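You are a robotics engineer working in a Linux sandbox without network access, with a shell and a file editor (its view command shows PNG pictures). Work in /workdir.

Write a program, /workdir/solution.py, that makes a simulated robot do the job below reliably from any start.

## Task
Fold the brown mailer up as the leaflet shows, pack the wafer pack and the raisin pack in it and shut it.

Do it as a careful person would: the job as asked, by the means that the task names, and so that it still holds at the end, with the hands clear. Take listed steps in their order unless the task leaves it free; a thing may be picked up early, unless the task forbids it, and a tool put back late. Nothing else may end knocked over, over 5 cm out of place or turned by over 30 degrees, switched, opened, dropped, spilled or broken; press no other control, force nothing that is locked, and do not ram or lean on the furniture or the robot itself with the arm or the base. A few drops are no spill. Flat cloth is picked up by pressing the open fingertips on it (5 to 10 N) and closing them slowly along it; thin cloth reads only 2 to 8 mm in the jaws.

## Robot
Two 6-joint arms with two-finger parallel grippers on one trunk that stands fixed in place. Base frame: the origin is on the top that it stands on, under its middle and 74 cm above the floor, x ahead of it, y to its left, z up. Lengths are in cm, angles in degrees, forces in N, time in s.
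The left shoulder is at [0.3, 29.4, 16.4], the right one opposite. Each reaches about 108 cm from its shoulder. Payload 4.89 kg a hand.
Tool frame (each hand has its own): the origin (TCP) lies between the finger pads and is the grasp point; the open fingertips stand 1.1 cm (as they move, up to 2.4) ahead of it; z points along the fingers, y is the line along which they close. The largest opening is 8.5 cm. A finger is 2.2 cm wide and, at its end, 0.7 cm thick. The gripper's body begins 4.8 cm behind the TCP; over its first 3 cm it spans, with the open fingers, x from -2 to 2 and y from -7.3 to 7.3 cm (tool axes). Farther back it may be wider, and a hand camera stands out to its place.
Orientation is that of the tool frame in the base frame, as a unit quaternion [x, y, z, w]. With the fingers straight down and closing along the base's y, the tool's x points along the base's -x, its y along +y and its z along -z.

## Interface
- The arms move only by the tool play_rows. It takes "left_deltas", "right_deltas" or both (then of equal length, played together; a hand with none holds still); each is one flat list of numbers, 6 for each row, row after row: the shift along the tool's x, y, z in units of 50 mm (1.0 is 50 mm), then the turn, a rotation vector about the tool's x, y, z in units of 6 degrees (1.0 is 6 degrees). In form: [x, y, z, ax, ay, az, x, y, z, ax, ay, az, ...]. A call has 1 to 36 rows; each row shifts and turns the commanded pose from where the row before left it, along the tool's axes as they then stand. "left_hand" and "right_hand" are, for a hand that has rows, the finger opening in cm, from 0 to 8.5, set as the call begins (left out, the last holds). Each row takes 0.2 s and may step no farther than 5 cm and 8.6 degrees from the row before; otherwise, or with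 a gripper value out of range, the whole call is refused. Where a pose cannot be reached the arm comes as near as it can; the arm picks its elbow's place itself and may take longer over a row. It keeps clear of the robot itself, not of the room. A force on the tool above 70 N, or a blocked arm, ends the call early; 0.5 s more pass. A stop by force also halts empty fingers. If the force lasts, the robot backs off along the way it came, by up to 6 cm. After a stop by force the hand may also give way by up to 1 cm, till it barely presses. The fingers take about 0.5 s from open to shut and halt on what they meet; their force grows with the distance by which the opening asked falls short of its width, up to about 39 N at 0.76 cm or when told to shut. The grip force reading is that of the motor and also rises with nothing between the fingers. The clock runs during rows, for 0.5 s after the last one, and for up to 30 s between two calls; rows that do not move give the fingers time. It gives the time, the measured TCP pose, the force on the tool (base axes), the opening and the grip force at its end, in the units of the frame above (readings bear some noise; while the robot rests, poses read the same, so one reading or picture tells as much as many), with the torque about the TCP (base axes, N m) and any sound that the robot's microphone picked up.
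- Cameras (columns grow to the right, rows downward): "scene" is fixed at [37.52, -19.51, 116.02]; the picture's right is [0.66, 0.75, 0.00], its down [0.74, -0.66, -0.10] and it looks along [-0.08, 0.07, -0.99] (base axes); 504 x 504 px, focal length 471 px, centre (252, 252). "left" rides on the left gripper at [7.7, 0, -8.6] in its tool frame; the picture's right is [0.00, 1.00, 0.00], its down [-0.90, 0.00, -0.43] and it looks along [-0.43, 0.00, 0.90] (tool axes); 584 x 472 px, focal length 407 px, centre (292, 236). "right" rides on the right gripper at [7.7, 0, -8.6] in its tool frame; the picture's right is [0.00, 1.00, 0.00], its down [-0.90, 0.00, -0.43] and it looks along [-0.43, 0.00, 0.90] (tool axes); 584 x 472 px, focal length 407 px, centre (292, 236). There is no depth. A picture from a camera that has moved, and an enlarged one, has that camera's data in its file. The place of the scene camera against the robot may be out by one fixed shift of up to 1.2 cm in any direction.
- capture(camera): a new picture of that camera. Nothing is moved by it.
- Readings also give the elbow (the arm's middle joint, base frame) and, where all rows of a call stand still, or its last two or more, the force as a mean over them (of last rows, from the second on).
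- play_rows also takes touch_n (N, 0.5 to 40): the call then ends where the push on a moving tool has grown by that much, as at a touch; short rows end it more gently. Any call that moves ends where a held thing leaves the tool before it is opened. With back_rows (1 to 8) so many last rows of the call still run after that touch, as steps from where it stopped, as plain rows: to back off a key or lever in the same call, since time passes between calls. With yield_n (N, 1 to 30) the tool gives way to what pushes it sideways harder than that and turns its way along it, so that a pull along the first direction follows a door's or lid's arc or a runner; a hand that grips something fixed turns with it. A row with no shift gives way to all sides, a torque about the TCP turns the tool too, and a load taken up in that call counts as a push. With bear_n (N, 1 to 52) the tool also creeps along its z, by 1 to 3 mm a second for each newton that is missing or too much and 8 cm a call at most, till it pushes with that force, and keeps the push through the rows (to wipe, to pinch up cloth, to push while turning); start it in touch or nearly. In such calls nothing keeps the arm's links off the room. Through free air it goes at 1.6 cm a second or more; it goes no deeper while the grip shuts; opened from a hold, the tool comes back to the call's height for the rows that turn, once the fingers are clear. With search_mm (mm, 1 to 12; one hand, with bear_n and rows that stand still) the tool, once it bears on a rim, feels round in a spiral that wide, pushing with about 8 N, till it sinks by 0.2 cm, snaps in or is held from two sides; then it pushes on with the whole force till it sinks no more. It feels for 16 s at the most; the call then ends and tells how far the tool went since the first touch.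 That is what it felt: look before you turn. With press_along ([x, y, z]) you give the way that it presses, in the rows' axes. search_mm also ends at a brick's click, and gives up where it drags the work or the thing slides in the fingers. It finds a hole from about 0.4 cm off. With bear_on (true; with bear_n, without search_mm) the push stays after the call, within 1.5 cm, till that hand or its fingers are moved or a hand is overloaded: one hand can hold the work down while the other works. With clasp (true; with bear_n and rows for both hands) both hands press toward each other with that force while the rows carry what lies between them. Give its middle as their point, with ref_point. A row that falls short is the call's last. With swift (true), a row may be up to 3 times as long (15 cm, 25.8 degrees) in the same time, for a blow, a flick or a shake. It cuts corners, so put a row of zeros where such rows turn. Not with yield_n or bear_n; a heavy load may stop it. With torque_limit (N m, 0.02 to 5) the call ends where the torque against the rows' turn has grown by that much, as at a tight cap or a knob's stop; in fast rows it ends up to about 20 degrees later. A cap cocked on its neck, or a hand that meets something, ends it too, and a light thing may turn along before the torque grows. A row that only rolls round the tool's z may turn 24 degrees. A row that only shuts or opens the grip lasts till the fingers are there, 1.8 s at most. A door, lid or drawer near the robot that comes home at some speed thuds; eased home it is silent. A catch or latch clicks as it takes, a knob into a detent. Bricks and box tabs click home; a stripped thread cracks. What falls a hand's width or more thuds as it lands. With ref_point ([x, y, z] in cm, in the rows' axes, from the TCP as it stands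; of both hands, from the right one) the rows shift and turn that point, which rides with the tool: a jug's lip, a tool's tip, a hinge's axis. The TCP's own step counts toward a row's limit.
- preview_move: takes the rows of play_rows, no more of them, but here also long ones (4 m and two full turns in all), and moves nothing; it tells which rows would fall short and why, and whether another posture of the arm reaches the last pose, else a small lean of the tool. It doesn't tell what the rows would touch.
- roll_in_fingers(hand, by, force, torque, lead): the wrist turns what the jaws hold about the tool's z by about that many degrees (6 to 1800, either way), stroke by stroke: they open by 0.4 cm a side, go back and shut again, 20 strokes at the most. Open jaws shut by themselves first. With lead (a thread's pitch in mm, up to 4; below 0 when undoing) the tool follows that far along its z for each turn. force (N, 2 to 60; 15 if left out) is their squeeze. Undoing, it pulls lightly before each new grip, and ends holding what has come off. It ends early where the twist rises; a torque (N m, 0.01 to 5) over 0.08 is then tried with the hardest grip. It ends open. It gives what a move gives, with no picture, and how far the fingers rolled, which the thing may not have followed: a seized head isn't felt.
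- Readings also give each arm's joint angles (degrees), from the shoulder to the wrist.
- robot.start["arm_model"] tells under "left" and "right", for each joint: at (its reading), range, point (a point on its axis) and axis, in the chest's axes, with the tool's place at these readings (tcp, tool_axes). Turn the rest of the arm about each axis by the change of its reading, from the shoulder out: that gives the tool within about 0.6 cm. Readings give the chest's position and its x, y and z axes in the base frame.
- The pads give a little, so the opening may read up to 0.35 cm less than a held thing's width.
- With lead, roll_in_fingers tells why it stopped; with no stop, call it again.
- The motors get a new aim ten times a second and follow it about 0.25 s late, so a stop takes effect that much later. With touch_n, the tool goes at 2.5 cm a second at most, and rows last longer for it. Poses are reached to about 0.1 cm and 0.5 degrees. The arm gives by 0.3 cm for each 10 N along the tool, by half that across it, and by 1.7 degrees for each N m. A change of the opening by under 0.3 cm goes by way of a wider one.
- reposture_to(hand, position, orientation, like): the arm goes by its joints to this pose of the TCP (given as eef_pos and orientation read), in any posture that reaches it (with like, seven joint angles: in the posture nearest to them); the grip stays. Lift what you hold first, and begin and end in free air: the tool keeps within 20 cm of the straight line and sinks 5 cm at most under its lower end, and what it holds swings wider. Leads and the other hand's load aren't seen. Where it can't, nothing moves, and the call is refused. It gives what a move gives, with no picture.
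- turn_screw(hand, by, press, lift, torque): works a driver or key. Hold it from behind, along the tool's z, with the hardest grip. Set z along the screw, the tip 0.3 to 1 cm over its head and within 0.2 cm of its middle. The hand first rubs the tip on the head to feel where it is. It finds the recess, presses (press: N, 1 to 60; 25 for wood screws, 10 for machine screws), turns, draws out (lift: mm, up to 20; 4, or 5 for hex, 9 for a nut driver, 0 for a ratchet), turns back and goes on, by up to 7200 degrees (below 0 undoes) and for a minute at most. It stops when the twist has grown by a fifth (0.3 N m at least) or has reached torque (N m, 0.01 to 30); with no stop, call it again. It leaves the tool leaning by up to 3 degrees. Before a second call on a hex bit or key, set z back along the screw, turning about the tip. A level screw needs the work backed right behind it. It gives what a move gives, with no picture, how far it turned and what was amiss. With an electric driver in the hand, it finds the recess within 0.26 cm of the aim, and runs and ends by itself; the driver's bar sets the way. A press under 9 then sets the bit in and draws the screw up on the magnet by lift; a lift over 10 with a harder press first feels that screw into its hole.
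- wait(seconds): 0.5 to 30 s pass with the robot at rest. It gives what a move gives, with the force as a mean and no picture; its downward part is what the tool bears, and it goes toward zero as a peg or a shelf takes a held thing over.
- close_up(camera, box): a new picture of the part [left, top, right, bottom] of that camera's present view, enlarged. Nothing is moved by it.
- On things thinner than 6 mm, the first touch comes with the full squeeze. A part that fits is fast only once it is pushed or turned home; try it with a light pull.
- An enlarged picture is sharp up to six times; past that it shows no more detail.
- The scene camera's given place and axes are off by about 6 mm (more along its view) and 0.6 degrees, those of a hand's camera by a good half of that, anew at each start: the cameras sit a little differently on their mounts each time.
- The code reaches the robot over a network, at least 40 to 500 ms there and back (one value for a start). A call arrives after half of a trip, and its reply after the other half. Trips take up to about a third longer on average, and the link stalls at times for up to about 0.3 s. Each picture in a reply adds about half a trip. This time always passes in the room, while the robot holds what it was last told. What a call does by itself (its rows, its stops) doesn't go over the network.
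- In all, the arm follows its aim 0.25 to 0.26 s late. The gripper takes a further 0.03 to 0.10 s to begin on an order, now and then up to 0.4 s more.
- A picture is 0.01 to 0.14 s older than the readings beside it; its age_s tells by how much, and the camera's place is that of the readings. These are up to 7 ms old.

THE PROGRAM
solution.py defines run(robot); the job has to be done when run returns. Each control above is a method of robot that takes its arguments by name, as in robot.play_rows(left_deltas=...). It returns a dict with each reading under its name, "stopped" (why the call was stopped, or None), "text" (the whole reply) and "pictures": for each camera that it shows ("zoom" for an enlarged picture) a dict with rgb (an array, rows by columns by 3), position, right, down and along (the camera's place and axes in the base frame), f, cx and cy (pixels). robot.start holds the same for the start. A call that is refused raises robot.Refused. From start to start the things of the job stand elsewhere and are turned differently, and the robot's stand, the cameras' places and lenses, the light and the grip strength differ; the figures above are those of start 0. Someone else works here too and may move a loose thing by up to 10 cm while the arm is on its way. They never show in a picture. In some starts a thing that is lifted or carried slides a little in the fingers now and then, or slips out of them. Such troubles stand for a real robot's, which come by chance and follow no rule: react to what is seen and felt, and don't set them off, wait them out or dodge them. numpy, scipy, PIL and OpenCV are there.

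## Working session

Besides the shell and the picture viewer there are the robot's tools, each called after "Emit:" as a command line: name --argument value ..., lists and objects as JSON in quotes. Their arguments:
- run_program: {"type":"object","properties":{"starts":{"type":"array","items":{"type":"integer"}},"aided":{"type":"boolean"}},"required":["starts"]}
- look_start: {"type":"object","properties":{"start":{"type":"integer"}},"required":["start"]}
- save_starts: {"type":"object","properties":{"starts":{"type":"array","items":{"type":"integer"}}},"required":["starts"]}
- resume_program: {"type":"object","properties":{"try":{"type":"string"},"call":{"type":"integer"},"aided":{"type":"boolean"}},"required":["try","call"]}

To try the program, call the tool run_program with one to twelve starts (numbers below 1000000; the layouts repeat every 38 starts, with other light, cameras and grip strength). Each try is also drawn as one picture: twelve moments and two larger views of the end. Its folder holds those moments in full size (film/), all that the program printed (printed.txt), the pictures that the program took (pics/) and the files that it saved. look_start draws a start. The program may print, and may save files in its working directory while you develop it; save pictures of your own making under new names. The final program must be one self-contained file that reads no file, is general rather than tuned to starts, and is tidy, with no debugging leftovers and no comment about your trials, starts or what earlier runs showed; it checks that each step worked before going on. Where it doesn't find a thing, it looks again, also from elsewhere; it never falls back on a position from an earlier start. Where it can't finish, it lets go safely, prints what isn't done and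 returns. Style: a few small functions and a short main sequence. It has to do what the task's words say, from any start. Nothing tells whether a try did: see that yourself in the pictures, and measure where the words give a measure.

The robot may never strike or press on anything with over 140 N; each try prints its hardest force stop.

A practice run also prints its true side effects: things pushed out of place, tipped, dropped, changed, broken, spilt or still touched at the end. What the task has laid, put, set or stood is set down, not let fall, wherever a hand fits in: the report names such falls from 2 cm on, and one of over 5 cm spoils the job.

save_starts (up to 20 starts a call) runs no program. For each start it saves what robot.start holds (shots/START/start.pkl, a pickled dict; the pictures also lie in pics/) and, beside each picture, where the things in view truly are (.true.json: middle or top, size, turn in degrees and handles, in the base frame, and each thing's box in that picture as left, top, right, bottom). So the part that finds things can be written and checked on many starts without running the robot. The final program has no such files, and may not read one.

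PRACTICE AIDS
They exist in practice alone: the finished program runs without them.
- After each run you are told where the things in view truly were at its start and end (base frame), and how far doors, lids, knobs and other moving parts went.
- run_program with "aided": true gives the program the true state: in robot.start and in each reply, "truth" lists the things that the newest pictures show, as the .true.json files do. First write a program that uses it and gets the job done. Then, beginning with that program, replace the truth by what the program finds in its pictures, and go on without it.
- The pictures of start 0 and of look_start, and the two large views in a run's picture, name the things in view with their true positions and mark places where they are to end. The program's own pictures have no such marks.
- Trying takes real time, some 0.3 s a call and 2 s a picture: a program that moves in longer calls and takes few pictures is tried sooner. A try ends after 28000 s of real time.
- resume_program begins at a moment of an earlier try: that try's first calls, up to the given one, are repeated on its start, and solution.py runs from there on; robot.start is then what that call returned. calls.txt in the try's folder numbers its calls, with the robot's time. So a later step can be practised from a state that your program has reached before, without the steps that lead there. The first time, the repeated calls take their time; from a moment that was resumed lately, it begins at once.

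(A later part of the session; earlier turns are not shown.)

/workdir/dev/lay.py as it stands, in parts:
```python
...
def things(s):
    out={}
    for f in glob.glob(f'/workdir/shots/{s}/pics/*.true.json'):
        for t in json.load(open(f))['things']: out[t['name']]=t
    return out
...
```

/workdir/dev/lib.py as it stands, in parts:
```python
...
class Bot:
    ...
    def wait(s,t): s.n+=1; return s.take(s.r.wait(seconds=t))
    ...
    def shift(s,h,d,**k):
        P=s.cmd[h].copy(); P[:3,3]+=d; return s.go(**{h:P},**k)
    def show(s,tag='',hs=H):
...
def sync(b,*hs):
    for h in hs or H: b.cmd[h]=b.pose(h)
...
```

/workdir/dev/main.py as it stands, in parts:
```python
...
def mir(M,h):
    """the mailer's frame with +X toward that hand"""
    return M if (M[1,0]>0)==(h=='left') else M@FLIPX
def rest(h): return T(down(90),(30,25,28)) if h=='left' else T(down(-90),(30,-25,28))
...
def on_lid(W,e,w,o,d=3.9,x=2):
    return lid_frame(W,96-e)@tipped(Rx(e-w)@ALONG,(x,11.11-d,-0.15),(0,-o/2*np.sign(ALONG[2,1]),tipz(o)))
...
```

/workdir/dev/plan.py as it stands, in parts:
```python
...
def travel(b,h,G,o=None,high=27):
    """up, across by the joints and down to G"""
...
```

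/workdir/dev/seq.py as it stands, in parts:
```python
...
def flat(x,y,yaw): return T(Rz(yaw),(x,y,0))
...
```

Emit:
resume_program --try "runs/071_start5" --call 230 --aided true

```text
start 5: the program crashed; ended at 515 s after 27 calls; force stops 0; side effects: none; picture: runs/073_start5/film.png
truly, at the start (base frame, cm): brown mailer middle [29.7, -0.6, 0.2], turned 94.0 degrees; wafer pack middle [29.3, -33.9, 0.9], turned 156.0 degrees; brown mailer inside top [29.3, -0.7, 0.3], turned 94.0 degrees; raisin pack middle [23.6, 42.6, 0.9], turned -154.0 degrees; brown mailer right front ear middle [37.5, 11.4, 0.2], turned to -0.0 degrees (shut 90.0, open 0.0); brown mailer right inner wall middle [28.3, 18.7, 0.2], turned to 0.0 degrees (shut 90.0, open 0.0); brown mailer right wall top middle [28.6, 15.3, 0.2], turned to 0.0 degrees (shut 90.0, open 0.0); brown mailer left front ear middle [39.1, -11.5, 0.2], turned to -0.0 degrees (shut 90.0, open 0.0); brown mailer right outer wall middle [28.8, 11.8, 0.2], turned to -0.0 degrees (shut 90.0, open 0.0); brown mailer front wall middle [38.4, 0.0, 0.2], turned to 0.0 degrees (shut 90.0, open 0.0); brown mailer left inner wall middle [31.0, -20.0, 0.2], turned to 0.0 degrees (shut 90.0, open 0.0); brown mailer left wall top middle [30.8, -16.6, 0.2], turned to 0.0 degrees (shut 90.0, open 0.0); brown mailer left outer wall middle [30.6, -13.1, 0.2], turned to -0.0 degrees (shut 90.0, open 0.0); brown mailer right back ear middle [20.2, 10.2, 0.2], turned to 0.0 degrees (shut 90.0, open 0.0)
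truly, at the end (base frame, cm): brown mailer middle [25.2, -3.8, 0.2], turned 115.0 degrees; wafer pack middle [29.3, -33.9, 0.9], turned 156.0 degrees; raisin pack middle [23.6, 42.6, 0.9], turned -154.0 degrees; brown mailer right lid wing middle [21.4, 3.2, 8.1], turned to 97.2 degrees (shut 90.0, open 0.0); brown mailer right wall top middle [21.4, 4.4, 6.5], turned to 81.3 degrees (shut 90.0, open 0.0); brown mailer tuck flap middle [29.8, -1.6, 13.6], turned to 31.9 degrees (shut 90.0, open 0.0); brown mailer right outer wall middle [21.2, 4.7, 3.3], turned to 89.6 degrees (shut 90.0, open 0.0); brown mailer right inner wall middle [21.5, 4.0, 3.5], turned to 98.0 degrees (shut 90.0, open 0.0); brown mailer right back ear middle [18.3, 2.9, 3.4], turned to 89.5 degrees (shut 90.0, open 0.0); brown mailer lid middle [23.4, -4.6, 9.9], turned to 56.8 degrees (shut 90.0, open 0.0); brown mailer left lid wing middle [28.1, -11.2, 8.1], turned to 97.3 degrees (shut 90.0, open 0.0); brown mailer back wall middle [19.8, -6.3, 3.3], turned to 84.3 degrees (shut 90.0, open 0.0); brown mailer front wall middle [30.6, -1.3, 3.3], turned to 83.9 degrees (shut 90.0, open 0.0); brown mailer left wall top middle [29.0, -12.0, 6.5], turned to 78.5 degrees (shut 90.0, open 0.0); brown mailer left front ear middle [32.2, -10.5, 3.4], turned to 89.5 degrees (shut 90.0, open 0.0); brown mailer left inner wall middle [28.9, -11.6, 3.5], turned to 100.7 degrees (shut 90.0, open 0.0)
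truly, parts that move: brown mailer right front ear turns from 90 (shut) to 0 (open) degrees: -0 at the start, -0 to -0 on the way, -0 at the end; brown mailer right inner wall turns from 90 (shut) to 0 (open) degrees: 0 at the start, 0 to 98 on the way, 98 at the end; brown mailer right wall top turns from 90 (shut) to 0 (open) degrees: 0 at the start, 0 to 82.7 on the way, 81.3 at the end; brown mailer left front ear turns from 90 (shut) to 0 (open) degrees: -0 at the start, -0 to 89.5 on the way, 89.5 at the end; brown mailer right outer wall turns from 90 (shut) to 0 (open) degrees: -0 at the start, -0 to 90.5 on the way, 89.6 at the end; brown mailer front wall turns from 90 (shut) to 0 (open) degrees: 0 at the start, 0 to 83.9 on the way, 83.9 at the end; brown mailer left inner wall turns from 90 (shut) to 0 (open) degrees: 0 at the start, 0 to 100.7 on the way, 100.7 at the end; brown mailer left wall top turns from 90 (shut) to 0 (open) degrees: 0 at the start, 0 to 78.6 on the way, 78.5 at the end
[0] start l:22.1,14.5,4.1 e0.0,0.0,0.0 F-1,-1,24 o0.97 r:23.4,-1.8,18.9 e0.0,0.0,0.0 F-1,-0,0 o3.39 | M27.2,7.0,130 bw=83 fw=84 lbe=90 llw=98 lwt=79 lid=-18 rbe=90 riw=98 rlw=97 row=90 rwt=83 tf=64
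[3] at S l:22.1,4.8,4.1 e0.1,0.2,-0.2 F-0,9,26 o0.97 r:29.9,-25.0,27.9 e-0.1,0.0,-0.1 F-0,1,1 o3.39 | M25.2,-3.7,115 bw=83 fw=84 lbe=90 low=90 lwt=79 lid=-18 rbe=90 riw=98 rlw=97 row=90 rwt=83 tf=64
[9] braced l:20.7,5.2,7.3 e0.0,0.0,0.0 F-1,2,29 o8.6 |  rwt=81
[11] above r:13.7,-11.6,23.2 e0.3,0.1,-0.1 F1,-0,0 o3.09 |  
[12] straddled r:16.4,-10.3,18.3 e0.2,0.0,0.1 F0,-1,3 o3.13 |  tf=101
[13] e 95 r:20.5,-8.4,19.0 e0.3,0.0,-0.0 F0,0,2 o3.07 |  lid=3 tf=104
[14] e 75 r:23.8,-6.8,17.9 e0.2,0.1,-0.0 F1,0,2 o3.2 |  lid=22
[15] e 55 r:26.7,-5.5,15.8 e0.2,0.0,0.0 F1,1,4 o3.53 |  lid=40
[16] e 35 r:28.7,-4.6,12.7 e0.4,0.0,0.0 F1,2,3 o3.9 |  lid=61 tf=102
[17] e 18 r:29.3,-4.4,9.7 e0.4,-0.0,-0.0 F3,2,2 o4.42 |  lid=78
[18] let flap go r:28.6,-4.7,10.7 e0.3,-0.0,-0.0 F0,0,3 o4.37 | M25.2,-3.8,115 lid=80 tf=90
[19] let flap go r:30.3,-3.9,9.6 e0.2,-0.1,-0.1 F-1,0,2 o8.11 |  tf=64
[20] e 8 r:30.5,-3.9,8.9 e0.3,-0.1,0.1 F-0,-1,3 o8.11 |  lid=86 tf=51
[21] e 4 r:30.5,-3.8,8.6 e0.3,-0.1,0.2 F-0,-1,7 o8.18 |  lid=89 tf=38
[22] e 0 r:30.6,-3.8,8.2 e0.3,-0.0,0.3 F-0,-6,10 o8.22 |  lid=91 tf=26
[23] e -3 r:30.6,-3.7,7.9 e0.3,0.0,0.4 F-2,-2,10 o8.23 |  lid=94 tf=9
[25] shut l:20.7,5.2,7.3 e0.0,0.0,-0.1 F-1,3,28 o8.64 r:30.6,-3.6,17.6 e0.3,0.1,0.1 F1,0,-1 o8.09 |  bw=84 fw=84 llw=97 low=90 lwt=78 lid=57 rbe=91 riw=98 rlw=97 row=90 rwt=81 tf=32
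[26] later l:20.7,5.2,7.2 e0.0,0.0,-0.1 F-2,4,29 o8.64 r:30.6,-3.6,17.6 e0.3,0.1,0.1 F0,0,0 o8.09 |  bw=84 fw=84 llw=97 low=90 lwt=78 lid=57 rbe=91 riw=98 rlw=97 row=90 rwt=81 tf=32
   ! stopped in row 2 (left hand): the held thing left the tool; the commanded pose is now the measured one
Traceback (most recent call last):
  File "solution.py", line 11, in run
    for h in H: travel(b,h,rest(h))
                ~~~~~~^^^^^^^^^^^^^
  File "/workdir/dev/plan.py", line 42, in travel
    for g in route(h,q,ik(h,B),other,high-5):
             ~~~~~^^^^^^^^^^^^^^^^^^^^^^^^^^
  File "/workdir/dev/plan.py", line 34, in route
    raise RuntimeError('no route')
RuntimeError: no route
```

```bash
cd /workdir; cat > solution.py <<'E'
import sys; sys.path.insert(0,'/workdir/dev')
from main import *
def run(robot):
    b=Bot(robot); b.show('start'); A,B='left','right'
    S=flat(25,-4,115); W=mir(S,B); h=B
    b.go(cm=0.7,deg=5,**{h:[on_lid(W,14,75,4.4),on_lid(W,10,90,4.4)]}); b.show('let flap go',[h])
    for e in (6,3,0,-3): b.go(cm=0.4,**{h:on_lid(W,e,90,4.4)}); b.show(f'e {e}',[h])
    b.wait(2); b.shift(h,(0,0,3),cm=0.5); b.show('shut'); b.wait(5); b.show('later')
    travel(b,B,rest(B)); sync(b,A); b.shift(A,(0,0,5)); b.show('free'); travel(b,A,rest(A)); b.wait(10)
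    b.show('end')
    robot.close_up(camera='scene',box=[170,170,340,340])
E
```

```text
(no output)
```

Emit:
resume_program --try "runs/073_start5" --call 247 --aided true

```text
start 5: the program ran to its end; ended at 531 s after 15 calls; force stops 0; side effects: none; picture: runs/074_start5/film.png
truly, at the start (base frame, cm): brown mailer middle [29.7, -0.6, 0.2], turned 94.0 degrees; wafer pack middle [29.3, -33.9, 0.9], turned 156.0 degrees; brown mailer inside top [29.3, -0.7, 0.3], turned 94.0 degrees; raisin pack middle [23.6, 42.6, 0.9], turned -154.0 degrees; brown mailer right front ear middle [37.5, 11.4, 0.2], turned to -0.0 degrees (shut 90.0, open 0.0); brown mailer right inner wall middle [28.3, 18.7, 0.2], turned to 0.0 degrees (shut 90.0, open 0.0); brown mailer right wall top middle [28.6, 15.3, 0.2], turned to 0.0 degrees (shut 90.0, open 0.0); brown mailer left front ear middle [39.1, -11.5, 0.2], turned to -0.0 degrees (shut 90.0, open 0.0); brown mailer right outer wall middle [28.8, 11.8, 0.2], turned to -0.0 degrees (shut 90.0, open 0.0); brown mailer front wall middle [38.4, 0.0, 0.2], turned to 0.0 degrees (shut 90.0, open 0.0); brown mailer left inner wall middle [31.0, -20.0, 0.2], turned to 0.0 degrees (shut 90.0, open 0.0); brown mailer left wall top middle [30.8, -16.6, 0.2], turned to 0.0 degrees (shut 90.0, open 0.0); brown mailer left outer wall middle [30.6, -13.1, 0.2], turned to -0.0 degrees (shut 90.0, open 0.0); brown mailer right back ear middle [20.2, 10.2, 0.2], turned to 0.0 degrees (shut 90.0, open 0.0)
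truly, at the end (base frame, cm): brown mailer middle [25.2, -3.8, 0.2], turned 115.0 degrees; wafer pack middle [29.3, -33.9, 0.9], turned 156.0 degrees; raisin pack middle [23.6, 42.6, 0.9], turned -154.0 degrees; brown mailer left wall top middle [29.0, -12.0, 6.5], turned to 78.5 degrees (shut 90.0, open 0.0); brown mailer left back ear middle [25.8, -13.5, 3.4], turned to 89.5 degrees (shut 90.0, open 0.0); brown mailer left outer wall middle [29.2, -12.3, 3.3], turned to 89.6 degrees (shut 90.0, open 0.0); brown mailer left lid wing middle [27.7, -11.4, 3.9], turned to 97.4 degrees (shut 90.0, open 0.0); brown mailer left inner wall middle [28.9, -11.6, 3.5], turned to 100.7 degrees (shut 90.0, open 0.0); brown mailer left front ear middle [32.2, -10.5, 3.4], turned to 89.5 degrees (shut 90.0, open 0.0); brown mailer lid middle [24.4, -4.2, 6.2], turned to 98.5 degrees (shut 90.0, open 0.0); brown mailer right wall top middle [21.4, 4.4, 6.5], turned to 81.3 degrees (shut 90.0, open 0.0); brown mailer right front ear middle [24.5, 5.8, 3.4], turned to 89.4 degrees (shut 90.0, open 0.0); brown mailer back wall middle [19.8, -6.3, 3.3], turned to 83.6 degrees (shut 90.0, open 0.0); brown mailer right outer wall middle [21.2, 4.7, 3.3], turned to 89.6 degrees (shut 90.0, open 0.0); brown mailer right inner wall middle [21.5, 4.0, 3.5], turned to 98.0 degrees (shut 90.0, open 0.0); brown mailer tuck flap middle [29.7, -1.7, 3.2], turned to 80.0 degrees (shut 90.0, open 0.0)
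truly, parts that move: brown mailer right front ear turns from 90 (shut) to 0 (open) degrees: -0 at the start, -0 to 89.4 on the way, 89.4 at the end; brown mailer right inner wall turns from 90 (shut) to 0 (open) degrees: 0 at the start, 0 to 98 on the way, 98 at the end; brown mailer right wall top turns from 90 (shut) to 0 (open) degrees: 0 at the start, 0 to 82.7 on the way, 81.3 at the end; brown mailer left front ear turns from 90 (shut) to 0 (open) degrees: -0 at the start, -0 to 89.5 on the way, 89.5 at the end; brown mailer right outer wall turns from 90 (shut) to 0 (open) degrees: -0 at the start, -0 to 90.5 on the way, 89.6 at the end; brown mailer front wall turns from 90 (shut) to 0 (open) degrees: 0 at the start, 0 to 83.9 on the way, 83.9 at the end; brown mailer left inner wall turns from 90 (shut) to 0 (open) degrees: 0 at the start, 0 to 100.7 on the way, 100.7 at the end; brown mailer left wall top turns from 90 (shut) to 0 (open) degrees: 0 at the start, 0 to 78.6 on the way, 78.5 at the end
[0] start l:20.7,5.2,7.3 e0.0,0.0,0.0 F-1,3,29 o8.64 r:29.3,-4.4,9.8 e0.0,0.0,0.0 F3,1,2 o4.44 | M25.2,-3.7,115 fw=84 lbe=90 llw=97 low=90 lwt=78 lid=78 rbe=91 riw=98 rlw=97 row=90 rwt=81 tf=102
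[1] let flap go r:28.4,-4.6,10.0 e-0.1,-0.0,-0.1 F-0,1,1 o4.35 | M25.2,-3.8,115 bw=84 lid=86 tf=88
[2] e 6 r:28.5,-4.5,9.6 e-0.1,-0.0,0.0 F-1,-0,3 o4.35 |  lid=90 tf=86
[3] e 3 r:28.6,-4.5,9.2 e-0.1,-0.0,0.0 F1,0,2 o4.35 |  lid=93 tf=84
[4] e 0 r:28.6,-4.5,8.8 e-0.1,-0.0,0.0 F1,1,2 o4.35 |  lid=96 tf=82
[5] e -3 r:28.6,-4.5,8.5 e-0.1,-0.0,0.1 F-0,-0,4 o4.35 |  lid=99 tf=80
[7] shut l:20.7,5.2,7.3 e0.0,-0.0,-0.0 F-3,5,30 o8.64 r:28.5,-4.6,11.3 e-0.1,-0.1,-0.1 F-1,-1,0 o4.35 |  bw=84 fw=84 llw=97 low=90 lwt=78 lid=99 rbe=91 riw=98 rlw=97 row=90 rwt=81 tf=80
[8] later l:20.7,5.2,7.3 e0.0,-0.0,-0.0 F-2,3,30 o8.64 r:28.5,-4.6,11.3 e-0.1,-0.1,-0.1 F-0,0,1 o4.35 |  bw=84 fw=84 llw=97 low=90 lwt=78 lid=99 rbe=91 riw=98 rlw=97 row=90 rwt=81 tf=80
   ! stopped in row 2 (left hand): the held thing left the tool; the commanded pose is now the measured one
[11] free l:20.6,5.2,7.9 e0.0,0.0,0.0 F-1,-0,0 o8.51 r:30.0,-24.9,27.7 e-0.0,0.1,-0.3 F1,-0,-0 o4.35 |  bw=84 fw=84 lbe=90 llw=97 lwt=78 lid=98 rbe=89 riw=98 rlw=97 row=90 rwt=81 tf=80
[14] end l:30.1,24.9,28.1 e0.1,-0.1,0.1 F-0,0,-0 o8.51 r:30.0,-24.9,27.7 e-0.0,0.1,-0.3 F1,-0,-0 o4.35 |  bw=84 fw=84 lbe=90 llw=97 low=90 lwt=78 lid=98 riw=98 rlw=97 row=90 rwt=81 tf=80
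```

```bash
cd /workdir; ls runs/074_start5/pics
```

```text
317_zoom.json
317_zoom.png
```

View /workdir/runs/074_start5/film.png

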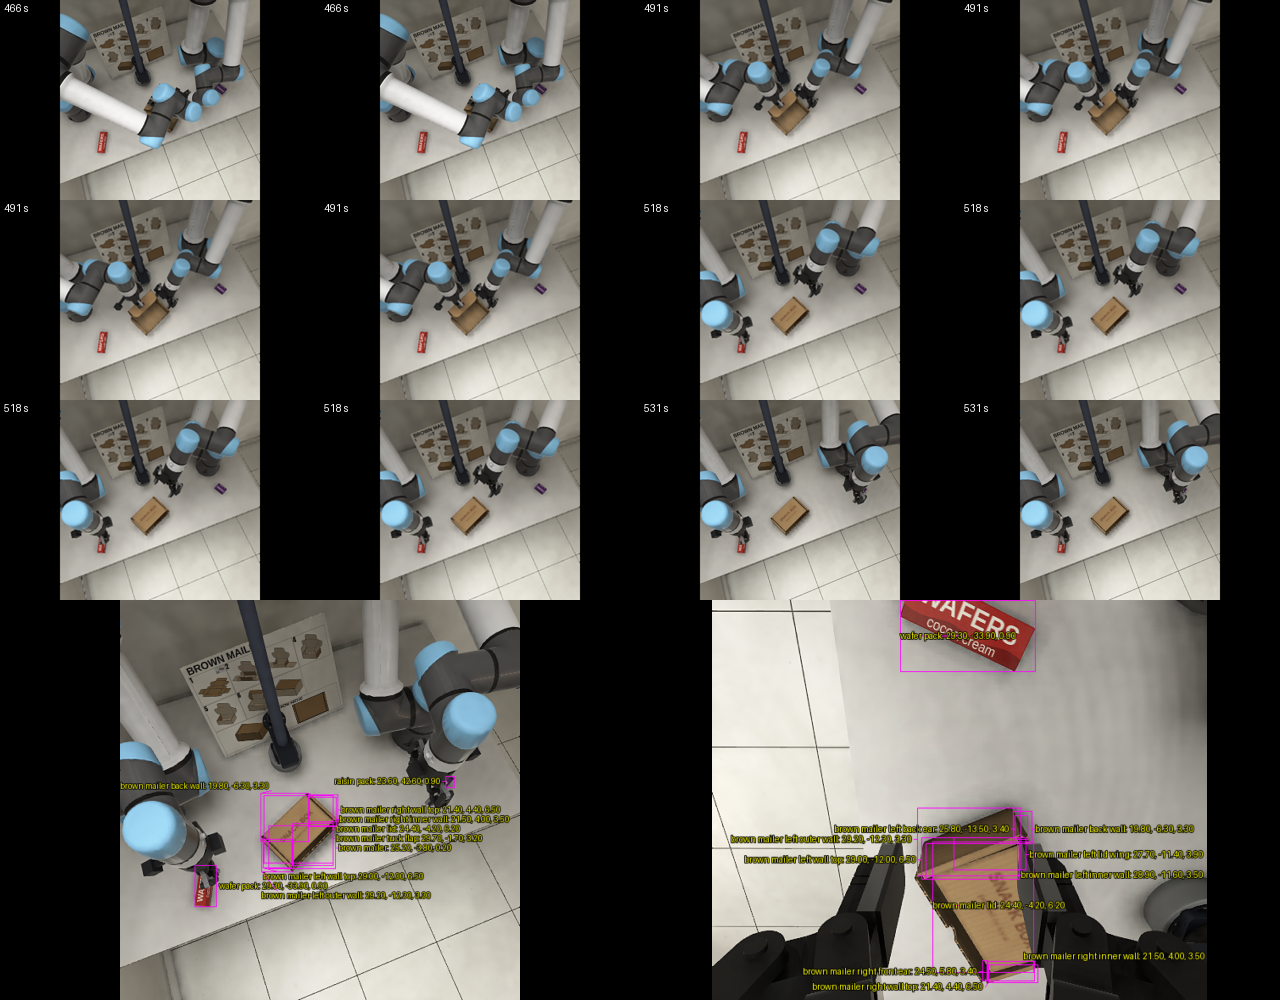

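```bash
cd /workdir; cat dev/lay.py dev/top.py; python - <<'E'
import sys; sys.path.insert(0,'dev')
from lay import *
for s in range(38):
    t=things(s)
    f=lambda n:(lambda x:f"({x['centre'][0]:5.1f},{x['centre'][1]:5.1f},{x['yaw']:5.0f})")(t[n]) if n in t else '      --          '
    print(s,f('brown mailer'),'W',f('wafer pack'),'R',f('raisin pack'),[k for k in t if 'mailer' not in k and 'pack' not in k])
E
```

```text
import json,glob,numpy as np
def things(s):
    out={}
    for f in glob.glob(f'/workdir/shots/{s}/pics/*.true.json'):
        for t in json.load(open(f))['things']: out[t['name']]=t
    return out
if __name__=='__main__':
    for s in range(38):
        T=things(s); r=[]
        for n in ('brown mailer','wafer pack','raisin pack'):
            t=T.get(n); r.append(f"{t['centre'][0]:5.1f} {t['centre'][1]:5.1f} {t['yaw']:5.0f}" if t else ' '*17)
        o=[(n,t.get('centre'),t.get('yaw'),t.get('size')) for n,t in T.items() if not n.startswith(('brown','wafer','raisin'))]
        print(s,' | '.join(r),o)
import sys; sys.path.insert(0,'/workdir/dev')
import cv2, numpy as np
from lay import things
half=[(0,-11.87),(9,-11.87),(9,-11.75),(11.7,-11.5),(14.05,-10.05),(14.05,-5.9),(9.3,-5.85),(15.63,-5.78),(16.3,-5.35),(22.5,-5.1),(22.5,5.1),(16.3,5.35),(15.63,5.78),(9.3,5.85),(14.1,5.95),(14.1,10.05),(11.7,11.5),(9,11.75),(8.45,11.93),(8.22,12.15),(9.5,12.55),(10.9,13.4),(12.3,14.8),(13.65,16.7),(13.65,20.2),(8.45,22.2),(8.45,22.89),(7.95,22.89),(7.95,27),(6.4,28.55),(0,28.55)]
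OUT=np.array(half+[(-x,y) for x,y in half[::-1]])
def place(P,x,y,yaw):
    c,s=np.cos(np.radians(yaw)),np.sin(np.radians(yaw)); return P@np.array([[c,s],[-s,c]])+(x,y)
def rect(a,b): return np.array([(-a,-b),(a,-b),(a,b),(-a,b)])/2
K=2.4
def px(P): P=np.atleast_2d(P); return np.round(np.stack([(70-P[:,1])*K,(65-P[:,0])*K],1)).astype(np.int32)
def view(s,extra=None):
    im=np.full((int(95*K),int(140*K),3),255,np.uint8)
    for x in range(-20,65,10): cv2.line(im,tuple(px((x,70))[0]),tuple(px((x,-70))[0]),(225,225,225))
    for y in range(-60,70,10): cv2.line(im,tuple(px((65,y))[0]),tuple(px((-30,y))[0]),(225,225,225))
    for n,t in things(s).items():
        if n=='brown mailer': cv2.fillPoly(im,[px(place(OUT,*t['centre'][:2],t['yaw']))],(110,160,200))
        elif n in('wafer pack','raisin pack','mailer leaflet'): cv2.fillPoly(im,[px(place(rect(*t['size'][:2]),*t['centre'][:2],t['yaw']))],{'w':(0,0,220),'r':(160,0,120),'m':(150,150,150)}[n[0]])
    for c,r in (((0,0),5),((6,42),7.5),((6,-42),7.5)): cv2.circle(im,tuple(px(c)[0]),int(r*K),(0,0,0),1)
    if extra is not None: cv2.polylines(im,[px(place(OUT,*extra))],True,(0,140,0))
    cv2.putText(im,str(s),(4,16),0,0.6,(0,0,0),2); cv2.rectangle(im,(0,0),(im.shape[1]-1,im.shape[0]-1),(0,0,0))
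    return im
if __name__=='__main__':
    ims=[view(int(s)) for s in sys.argv[1:]]
    while len(ims)%4: ims.append(ims[0]*0)
    cv2.imwrite('/tmp/a.png',np.vstack([np.hstack(ims[i:i+4]) for i in range(0,len(ims),4)]))
0 ( 20.2, -4.2,  116) W ( 24.1,-45.0,  150) R ( 14.6, 26.0,   54) []
1 ( 21.0,  3.2,   86) W ( 19.1,-32.2,  162) R ( 12.1, 28.7,   75) []
2 ( 23.4,  1.5,   79) W (  4.3,-23.6, -137) R ( 12.0, 24.4,    4) []
3 ( 11.4, 12.9,  -92) W ( 32.3, 46.7,   67) R       --           []
4 ( 25.2, -0.4,   95) W ( 21.2,-43.3,  131) R ( 23.7, 37.1,   -5) []
5 ( 29.7, -0.6,   94) W ( 29.3,-33.9,  156) R ( 23.6, 42.6, -154) []
6 ( 16.3,  7.2,   84) W ( 22.5,-25.5,  172) R ( 19.5, 36.7,  -61) []
7 ( 28.4,  5.2,   69) W ( 23.8,-33.2,   87) R ( 24.9, 32.3,  -28) []
8 ( 11.8,  9.8,  -91) W ( 23.8, 39.0, -170) R ( 13.7,-24.8,   22) []
9 ( 20.3, -1.1,  121) W ( 10.4,-27.7,  -47) R ( 14.4, 24.7,  116) []
10 ( 22.7,  3.5,  108) W ( 20.3,-25.2, -175) R ( 27.8, 35.8, -163) []
11 ( 28.1,  8.2,   95) W (  8.0,-26.7, -161) R ( 14.5, 29.9,   90) []
12 ( 17.0,  4.3,   89) W ( 26.9,-27.5,   26) R ( 17.8, 36.5,  130) []
13 ( 24.7,  9.5,  107) W ( 22.8,-32.3, -167) R ( 20.8, 39.0,    1) []
14 ( 16.5,  0.3,   68) W ( 16.3,-31.7,   69) R ( 13.4, 21.3,  166) []
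15 ( 18.4,  9.5,   58) W ( 22.1,-26.5,  -86) R       --           []
16 ( 23.0,  4.9,   79) W ( 11.3,-26.0,   72) R ( -0.5, 26.5,  141) []
17 (  5.0,-21.1, -128) W (  6.8, 12.9, -156) R       --           []
18 (  0.0, 17.4,  -70) W ( 25.1, 51.0,  156) R ( 22.7,-19.8,   79) []
19 ( 24.2,  1.6,   71) W       --           R ( 24.1, 29.0,  -84) []
20 ( 22.7,  1.0,   64) W ( 28.6,-32.3,  163) R ( 32.0, 32.5,  119) []
21 ( 22.1, -6.1,   68) W (  3.9,-26.9,  -88) R ( 23.5, 37.3, -160) []
22 ( 23.7,-12.0,   75) W ( 33.2,-38.3,  -79) R ( 22.5, 30.6,   48) []
23 ( 15.1,  5.6,   68) W (  0.9,-26.5,  -56) R ( 20.6, 37.6,  -91) []
24 ( 27.5, -6.3,   77) W       --           R ( 23.0, 33.6,  -99) []
25 ( 24.4,  2.2,  116) W ( 15.3,-26.8,  129) R ( 28.5, 36.5,  -52) []
26 ( 24.1,  9.4,  114) W ( 15.4,-23.7,   71) R       --           []
27 (  3.6, 21.3, -107) W ( 26.7, 40.0,   22) R ( 13.0, -6.1,   10) []
28 ( 22.5,  5.2,  107) W (  9.9,-26.2, -124) R ( 24.6, 38.6,  135) []
29 ( 24.9, 11.2,   88) W (  7.1,-21.7,   42) R ( 19.8, 40.1,  130) []
30 ( 18.6, 10.0,   75) W ( 13.8,-21.3,   91) R       --           []
31 ( 24.1, -3.3,   82) W ( 27.8,-35.1,   61) R ( 18.7, 28.5,  177) []
32 ( 20.1, -4.6,   98) W ( -0.3,-29.1,  -40) R (  2.2, 27.4,  -69) []
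33 (  0.9, 17.6, -107) W ( 29.2, 49.3,   37) R (  7.9,-20.4,   50) []
34 ( 16.9,-11.1,  110) W ( 15.7,-62.7,  -44) R ( 23.0, 13.1,   12) []
35 (  7.6, 18.0,  -62) W ( 23.8, 54.4,  173) R ( 27.4,-16.0,  150) []
36 ( 12.8, -6.9,  -96) W ( 13.1, 26.3,  158) R ( 20.6,-40.7,   24) []
37 (  3.6,-20.9,  -77) W ( 23.9, 19.9,  163) R ( 21.0,-39.1,   71) []
```

```bash
cd /workdir; cat dev/sheet.py; ls shots/3/pics; python dev/sheet.py /tmp/a.png 3 1 $(for s in 3 8 17 18 27 33 35 36 37; do echo shots/$s/pics/*scene.png; done)
```

```text
import sys,glob
from PIL import Image
out=sys.argv[1]; cols=int(sys.argv[2]); sc=float(sys.argv[3]); fs=sys.argv[4:]
ims=[Image.open(f).convert('RGB') for f in fs]
w=int(max(i.width for i in ims)*sc); h=int(max(i.height for i in ims)*sc)
W=Image.new('RGB',(w*cols,h*((len(ims)+cols-1)//cols)))
for k,i in enumerate(ims): W.paste(i.resize((int(i.width*sc),int(i.height*sc)),Image.LANCZOS),((k%cols)*w,(k//cols)*h))
W.save(out); print(fs)
000_left.json
000_left.png
000_left.true.json
000_right.json
000_right.png
000_right.true.json
000_scene.json
000_scene.png
000_scene.true.json
['shots/3/pics/000_scene.png', 'shots/8/pics/000_scene.png', 'shots/17/pics/000_scene.png', 'shots/18/pics/000_scene.png', 'shots/27/pics/000_scene.png', 'shots/33/pics/000_scene.png', 'shots/35/pics/000_scene.png', 'shots/36/pics/000_scene.png', 'shots/37/pics/000_scene.png']
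```

View /tmp/a.png

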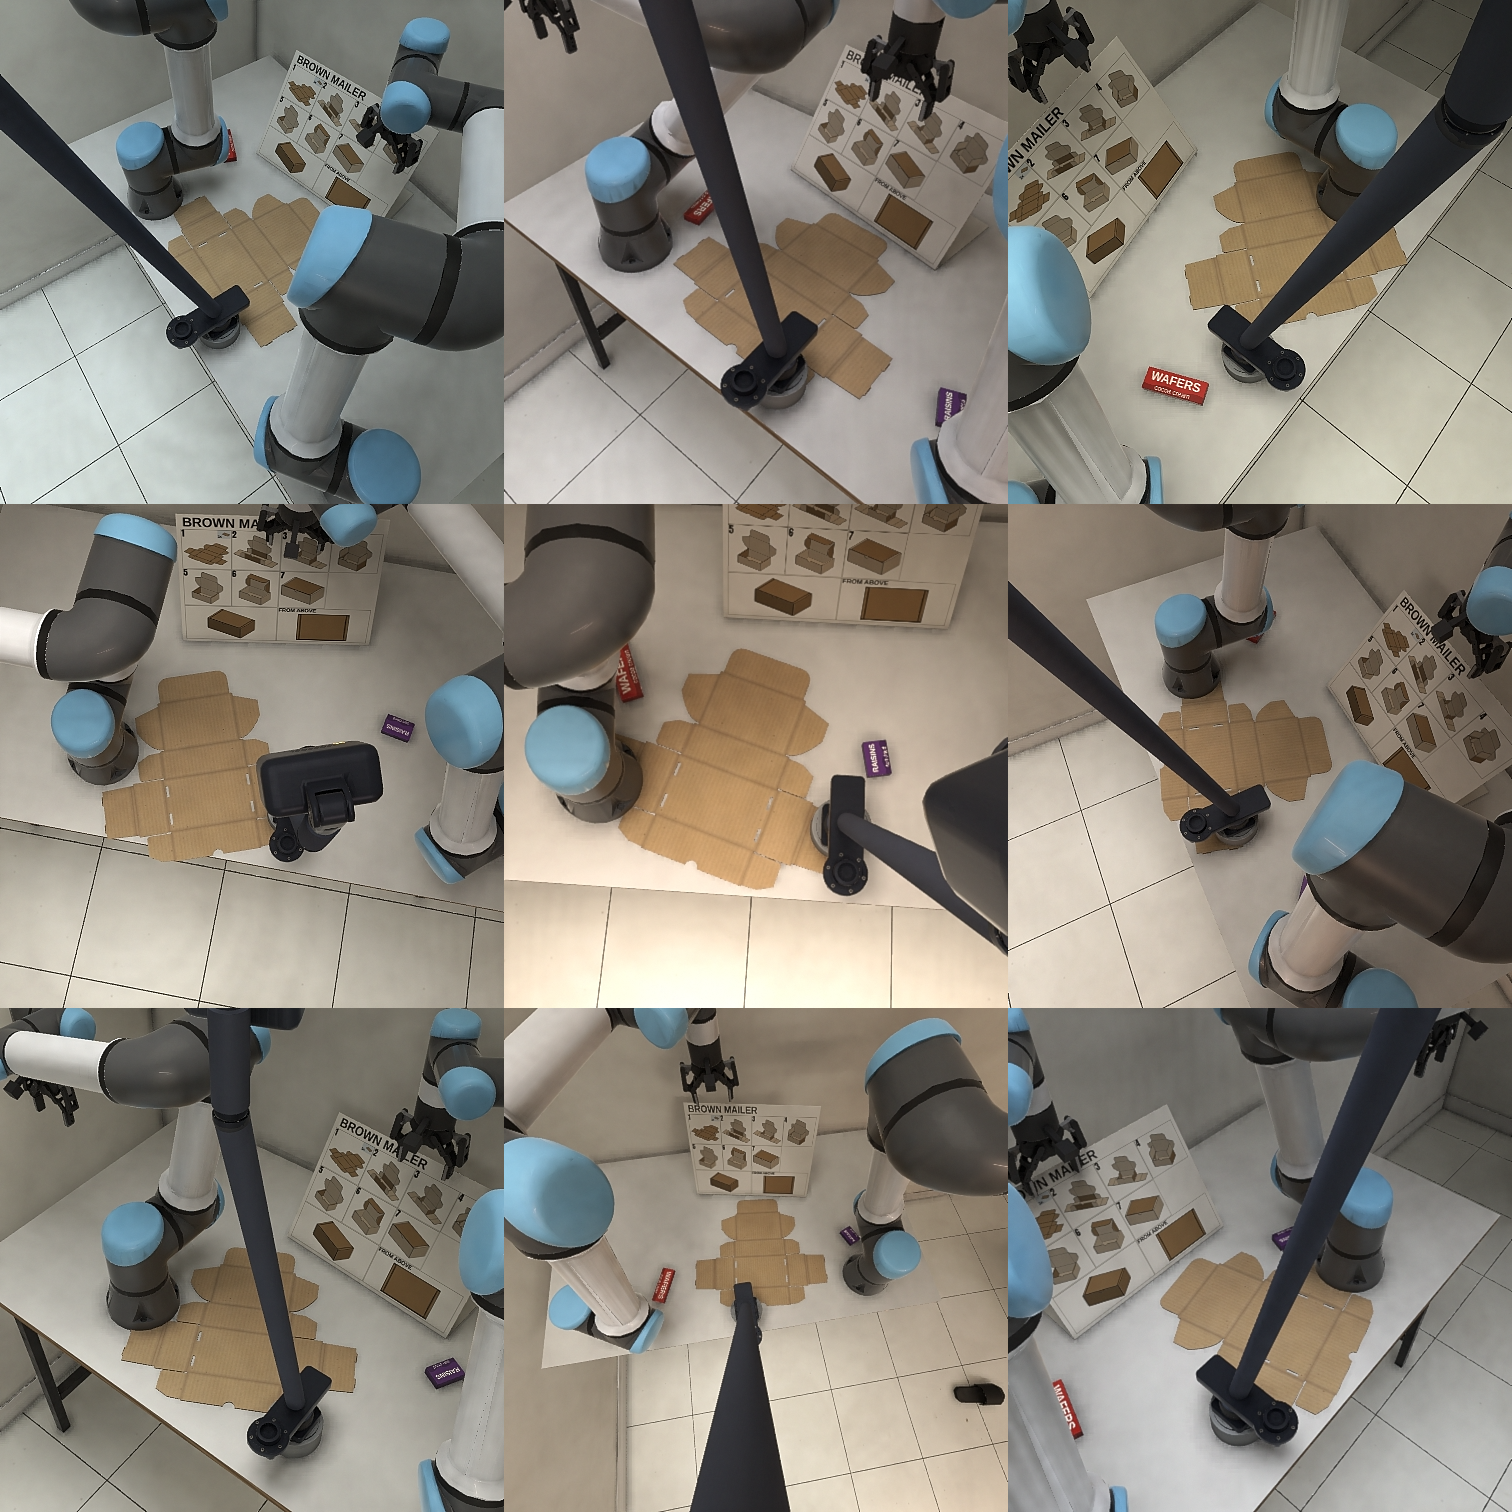

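```bash
cd /workdir; python - <<'E'
import sys; sys.path.insert(0,'dev')
from lay import *
for s in range(38):
    t=things(s).get('mailer leaflet')
    print(s,{k:v for k,v in t.items() if k not in('box','name')} if t else None)
E
python dev/top.py 3 8 17 18 27 33 35 36 37 0 5 34; cat dev/body.py
```

```text
0 None
1 None
2 None
3 {'centre': [51.6, 21.2, 13.3], 'size': [42.0, 19.3, 26.5], 'yaw': -78.0, 'tilt': 0, 'foot_top_z': [0.0, 26.5]}
4 None
5 None
6 None
7 None
8 {'centre': [52.1, 10.2, 13.3], 'size': [42.0, 19.3, 26.5], 'yaw': -99.0, 'tilt': 0, 'foot_top_z': [0.0, 26.5]}
9 None
10 None
11 None
12 None
13 None
14 None
15 None
16 None
17 {'centre': [45.8, -7.5, 13.3], 'size': [42.0, 19.3, 26.5], 'yaw': -78.0, 'tilt': 0, 'foot_top_z': [0.0, 26.5]}
18 {'centre': [47.2, 11.3, 13.3], 'size': [42.0, 19.3, 26.5], 'yaw': -81.0, 'tilt': 0, 'foot_top_z': [0.0, 26.5]}
19 None
20 None
21 None
22 None
23 None
24 None
25 None
26 None
27 {'centre': [48.4, 2.0, 13.3], 'size': [42.0, 19.3, 26.5], 'yaw': -89.0, 'tilt': 0, 'foot_top_z': [0.0, 26.5]}
28 None
29 None
30 None
31 None
32 None
33 {'centre': [46.0, 3.1, 13.3], 'size': [42.0, 19.3, 26.5], 'yaw': -89.0, 'tilt': 0, 'foot_top_z': [0.0, 26.5]}
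34 None
35 {'centre': [47.1, 7.4, 13.3], 'size': [42.0, 19.3, 26.5], 'yaw': -96.0, 'tilt': 0, 'foot_top_z': [0.0, 26.5]}
36 {'centre': [52.6, -10.2, 13.3], 'size': [42.0, 19.3, 26.5], 'yaw': -101.0, 'tilt': 0, 'foot_top_z': [0.0, 26.5]}
37 {'centre': [44.5, -11.6, 13.3], 'size': [42.0, 19.3, 26.5], 'yaw': -90.0, 'tilt': 0, 'foot_top_z': [0.0, 26.5]}
import sys; sys.path.insert(0,'/workdir/dev')
from lib import *
def capsules(h,q):
    A,B,C,D,E,F=chain(h,q); m=np.array([1,1 if h=='left' else -1,1])
    P=lambda X,*p:X[:3,:3]@(m*p)+X[:3,3]
    return {'sh':(P(A,0,0,-10),P(A,0,0,2),6),'u1':(P(B,0,10,0),P(B,0,-2,0),6),'u2':(P(B,0,0,0),P(B,0,0,40),5),
     'f1':(P(C,0,-14,0),P(C,0,-2,0),5.5),'f2':(P(C,0,0,1),P(C,0,0,39),3.8),'w1':(P(D,0,2,0),P(D,0,-12,0),4),
     'w2':(P(D,-1,-12.7,0),P(D,11,-12.7,0),4),'w3':(P(F,0,0,-26.2),P(F,0,0,-14.2),4),'g':(P(F,0,0,-14),P(F,0,0,-8),3.75),
     'palm':(P(F,0,-4.3,-6.3),P(F,0,4.3,-6.3),2.2),'cam':(P(F,8.1,0,-9.6),P(F,8,0,-9.7),2),'tip':(P(F,0,0,-5),P(F,0,0,1),2)}
def segd(a,b):
    t=np.linspace(0,1,41)[:,None]; P=a[0]+(a[1]-a[0])*t; d=b[1]-b[0]
    s=np.clip((P-b[0])@d/(d@d),0,1)[:,None]; return np.linalg.norm(P-b[0]-s*d,axis=1).min()-a[2]-b[2]
POST={'post':(np.array([0,0,0.]),np.array([0,0,120.]),2),'foot':(np.array([0,0,0.]),np.array([0,0,10.]),5)}
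def selfgaps(h,q):
    c=capsules(h,q); out={}
    for a in ('f2','w1','w2','w3','g','palm','cam'):
        for b in ('sh','u1','u2'):
            if (a,b)!=('f2','u2'): out[a+'-'+b]=segd(c[a],c[b])
    for a in ('g','cam','palm'): out[a+'-f2']=segd(c[a],c['f2'])
    for a in c:
        for b in POST: out[a+'-'+b]=segd(c[a],POST[b])
    return out
def crossgaps(ql,qr):
    l,r=capsules('left',ql),capsules('right',qr); return {a+'-'+b:segd(l[a],r[b]) for a in l for b in r}
def least(d,n=4): return ' '.join(f'{k}:{v:.1f}' for k,v in sorted(d.items(),key=lambda kv:kv[1])[:n])
```

View /tmp/a.png

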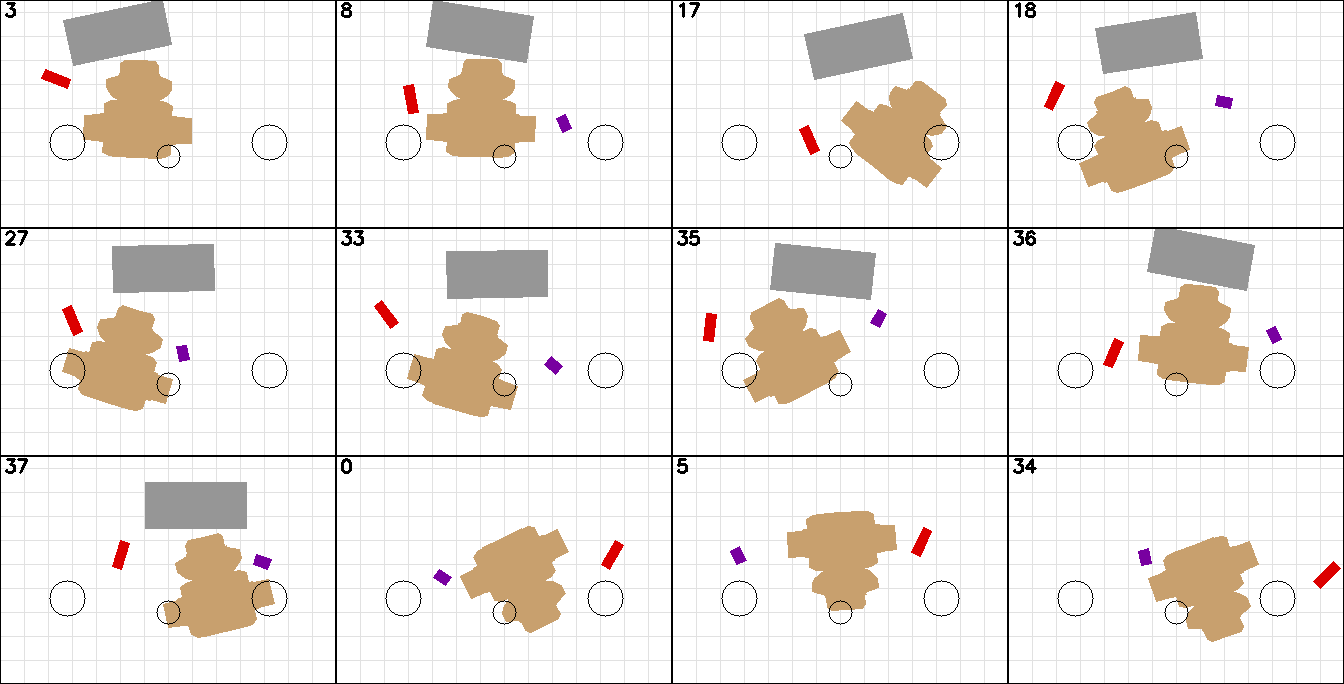

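```bash
cd /workdir; grep -l -i drag runs/*/solution.py runs/*/printed.txt | head -20; for r in $(grep -l -i drag runs/*/printed.txt | head -6); do echo == $r; grep -i -B1 -A1 drag $r | cut -c1-260 | head -14; done
```

```text
runs/021_start1/solution.py
runs/022_start1/solution.py
runs/021_start1/printed.txt
== runs/021_start1/printed.txt
[3] bear8 t=8.4 r:[21.07  3.03  1.37] e[0. 0. 0.] F[ 0.3 -1.   6.1] o8.51 | M [21.0, 3.1, 0.2] 86.0 0 
[4] drag (5, 0, 0) 0 0.5 t=11.0 r:[25.98  2.97  1.36] e[0. 0. 0.] F[-2.6 -1.2  7.1] o8.58 | M [23.9, 3.4, 0.2] 86.0 0 
[5] bear8 t=12.4 r:[26.05  2.92  1.35] e[0. 0. 0.] F[-3.1  0.3  7.5] o8.58 | M [23.9, 3.3, 0.2] 86.0 0 
[6] drag (-5, 0, 0) 0 2 t=13.6 r:[21.2   3.    1.31] e[0. 0. 0.] F[2.6 1.3 6.8] o8.61 | M [21.3, 3.4, 0.2] 85.0 0 
[7] bear15 t=15.0 r:[21.18  2.98  1.28] e[0. 0. 0.] F[ 0.2 -3.2 14.4] o8.61 | M [21.3, 3.4, 0.2] 85.0 0 
[8] drag (5, 0, 0) 0 0.5 t=17.6 r:[25.93  2.97  1.27] e[0. 0. 0.] F[-4.3 -1.7 15.5] o8.66 | M [24.8, 3.6, 0.2] 86.0 0 
[9] bear15 t=19.0 r:[25.93  2.97  1.27] e[0. 0. 0.] F[-3.6 -3.  15.1] o8.66 | M [24.8, 3.6, 0.2] 86.0 0 
[10] drag (-5, 0, 0) 0 2 t=20.2 r:[21.35  3.05  1.25] e[0. 0. 0.] F[ 4.6  0.4 12. ] o8.68 | M [21.9, 3.7, 0.2] 85.0 0 
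[11] bear8 t=21.6 r:[21.26  3.    1.27] e[0. 0. 0.] F[ 2.5  0.7 10.3] o8.64 | M [21.8, 3.7, 0.2] 85.0 0 
[12] drag (0, -5, 0) 0 1 t=23.2 r:[21.14 -1.99  1.21] e[0. 0. 0.] F[0.3 2.4 7.2] o8.68 | M [21.7, 0.7, 0.2] 84.0 0 
[13] bear8 t=24.6 r:[21.13 -2.04  1.21] e[0. 0. 0.] F[-0.9  1.6  8.2] o8.68 | M [21.7, 0.6, 0.2] 84.0 0 
   ! stopped in row 3 (right hand): the held thing left the tool; the commanded pose is now the measured one
[14] drag (0, 5, 0) 0 2 t=25.9 r:[21.04  1.76  1.3 ] e[0. 0. 0.] F[-0.2  1.1  3.4] o8.58 | M [21.8, 3.0, 0.2] 84.0 0 
[15] bear8 t=27.3 r:[21.05  1.75  1.23] e[0. 0. 0.] F[ 0.2 -1.5  8.2] o8.7 | M [21.8, 3.0, 0.2] 84.0 0 
```

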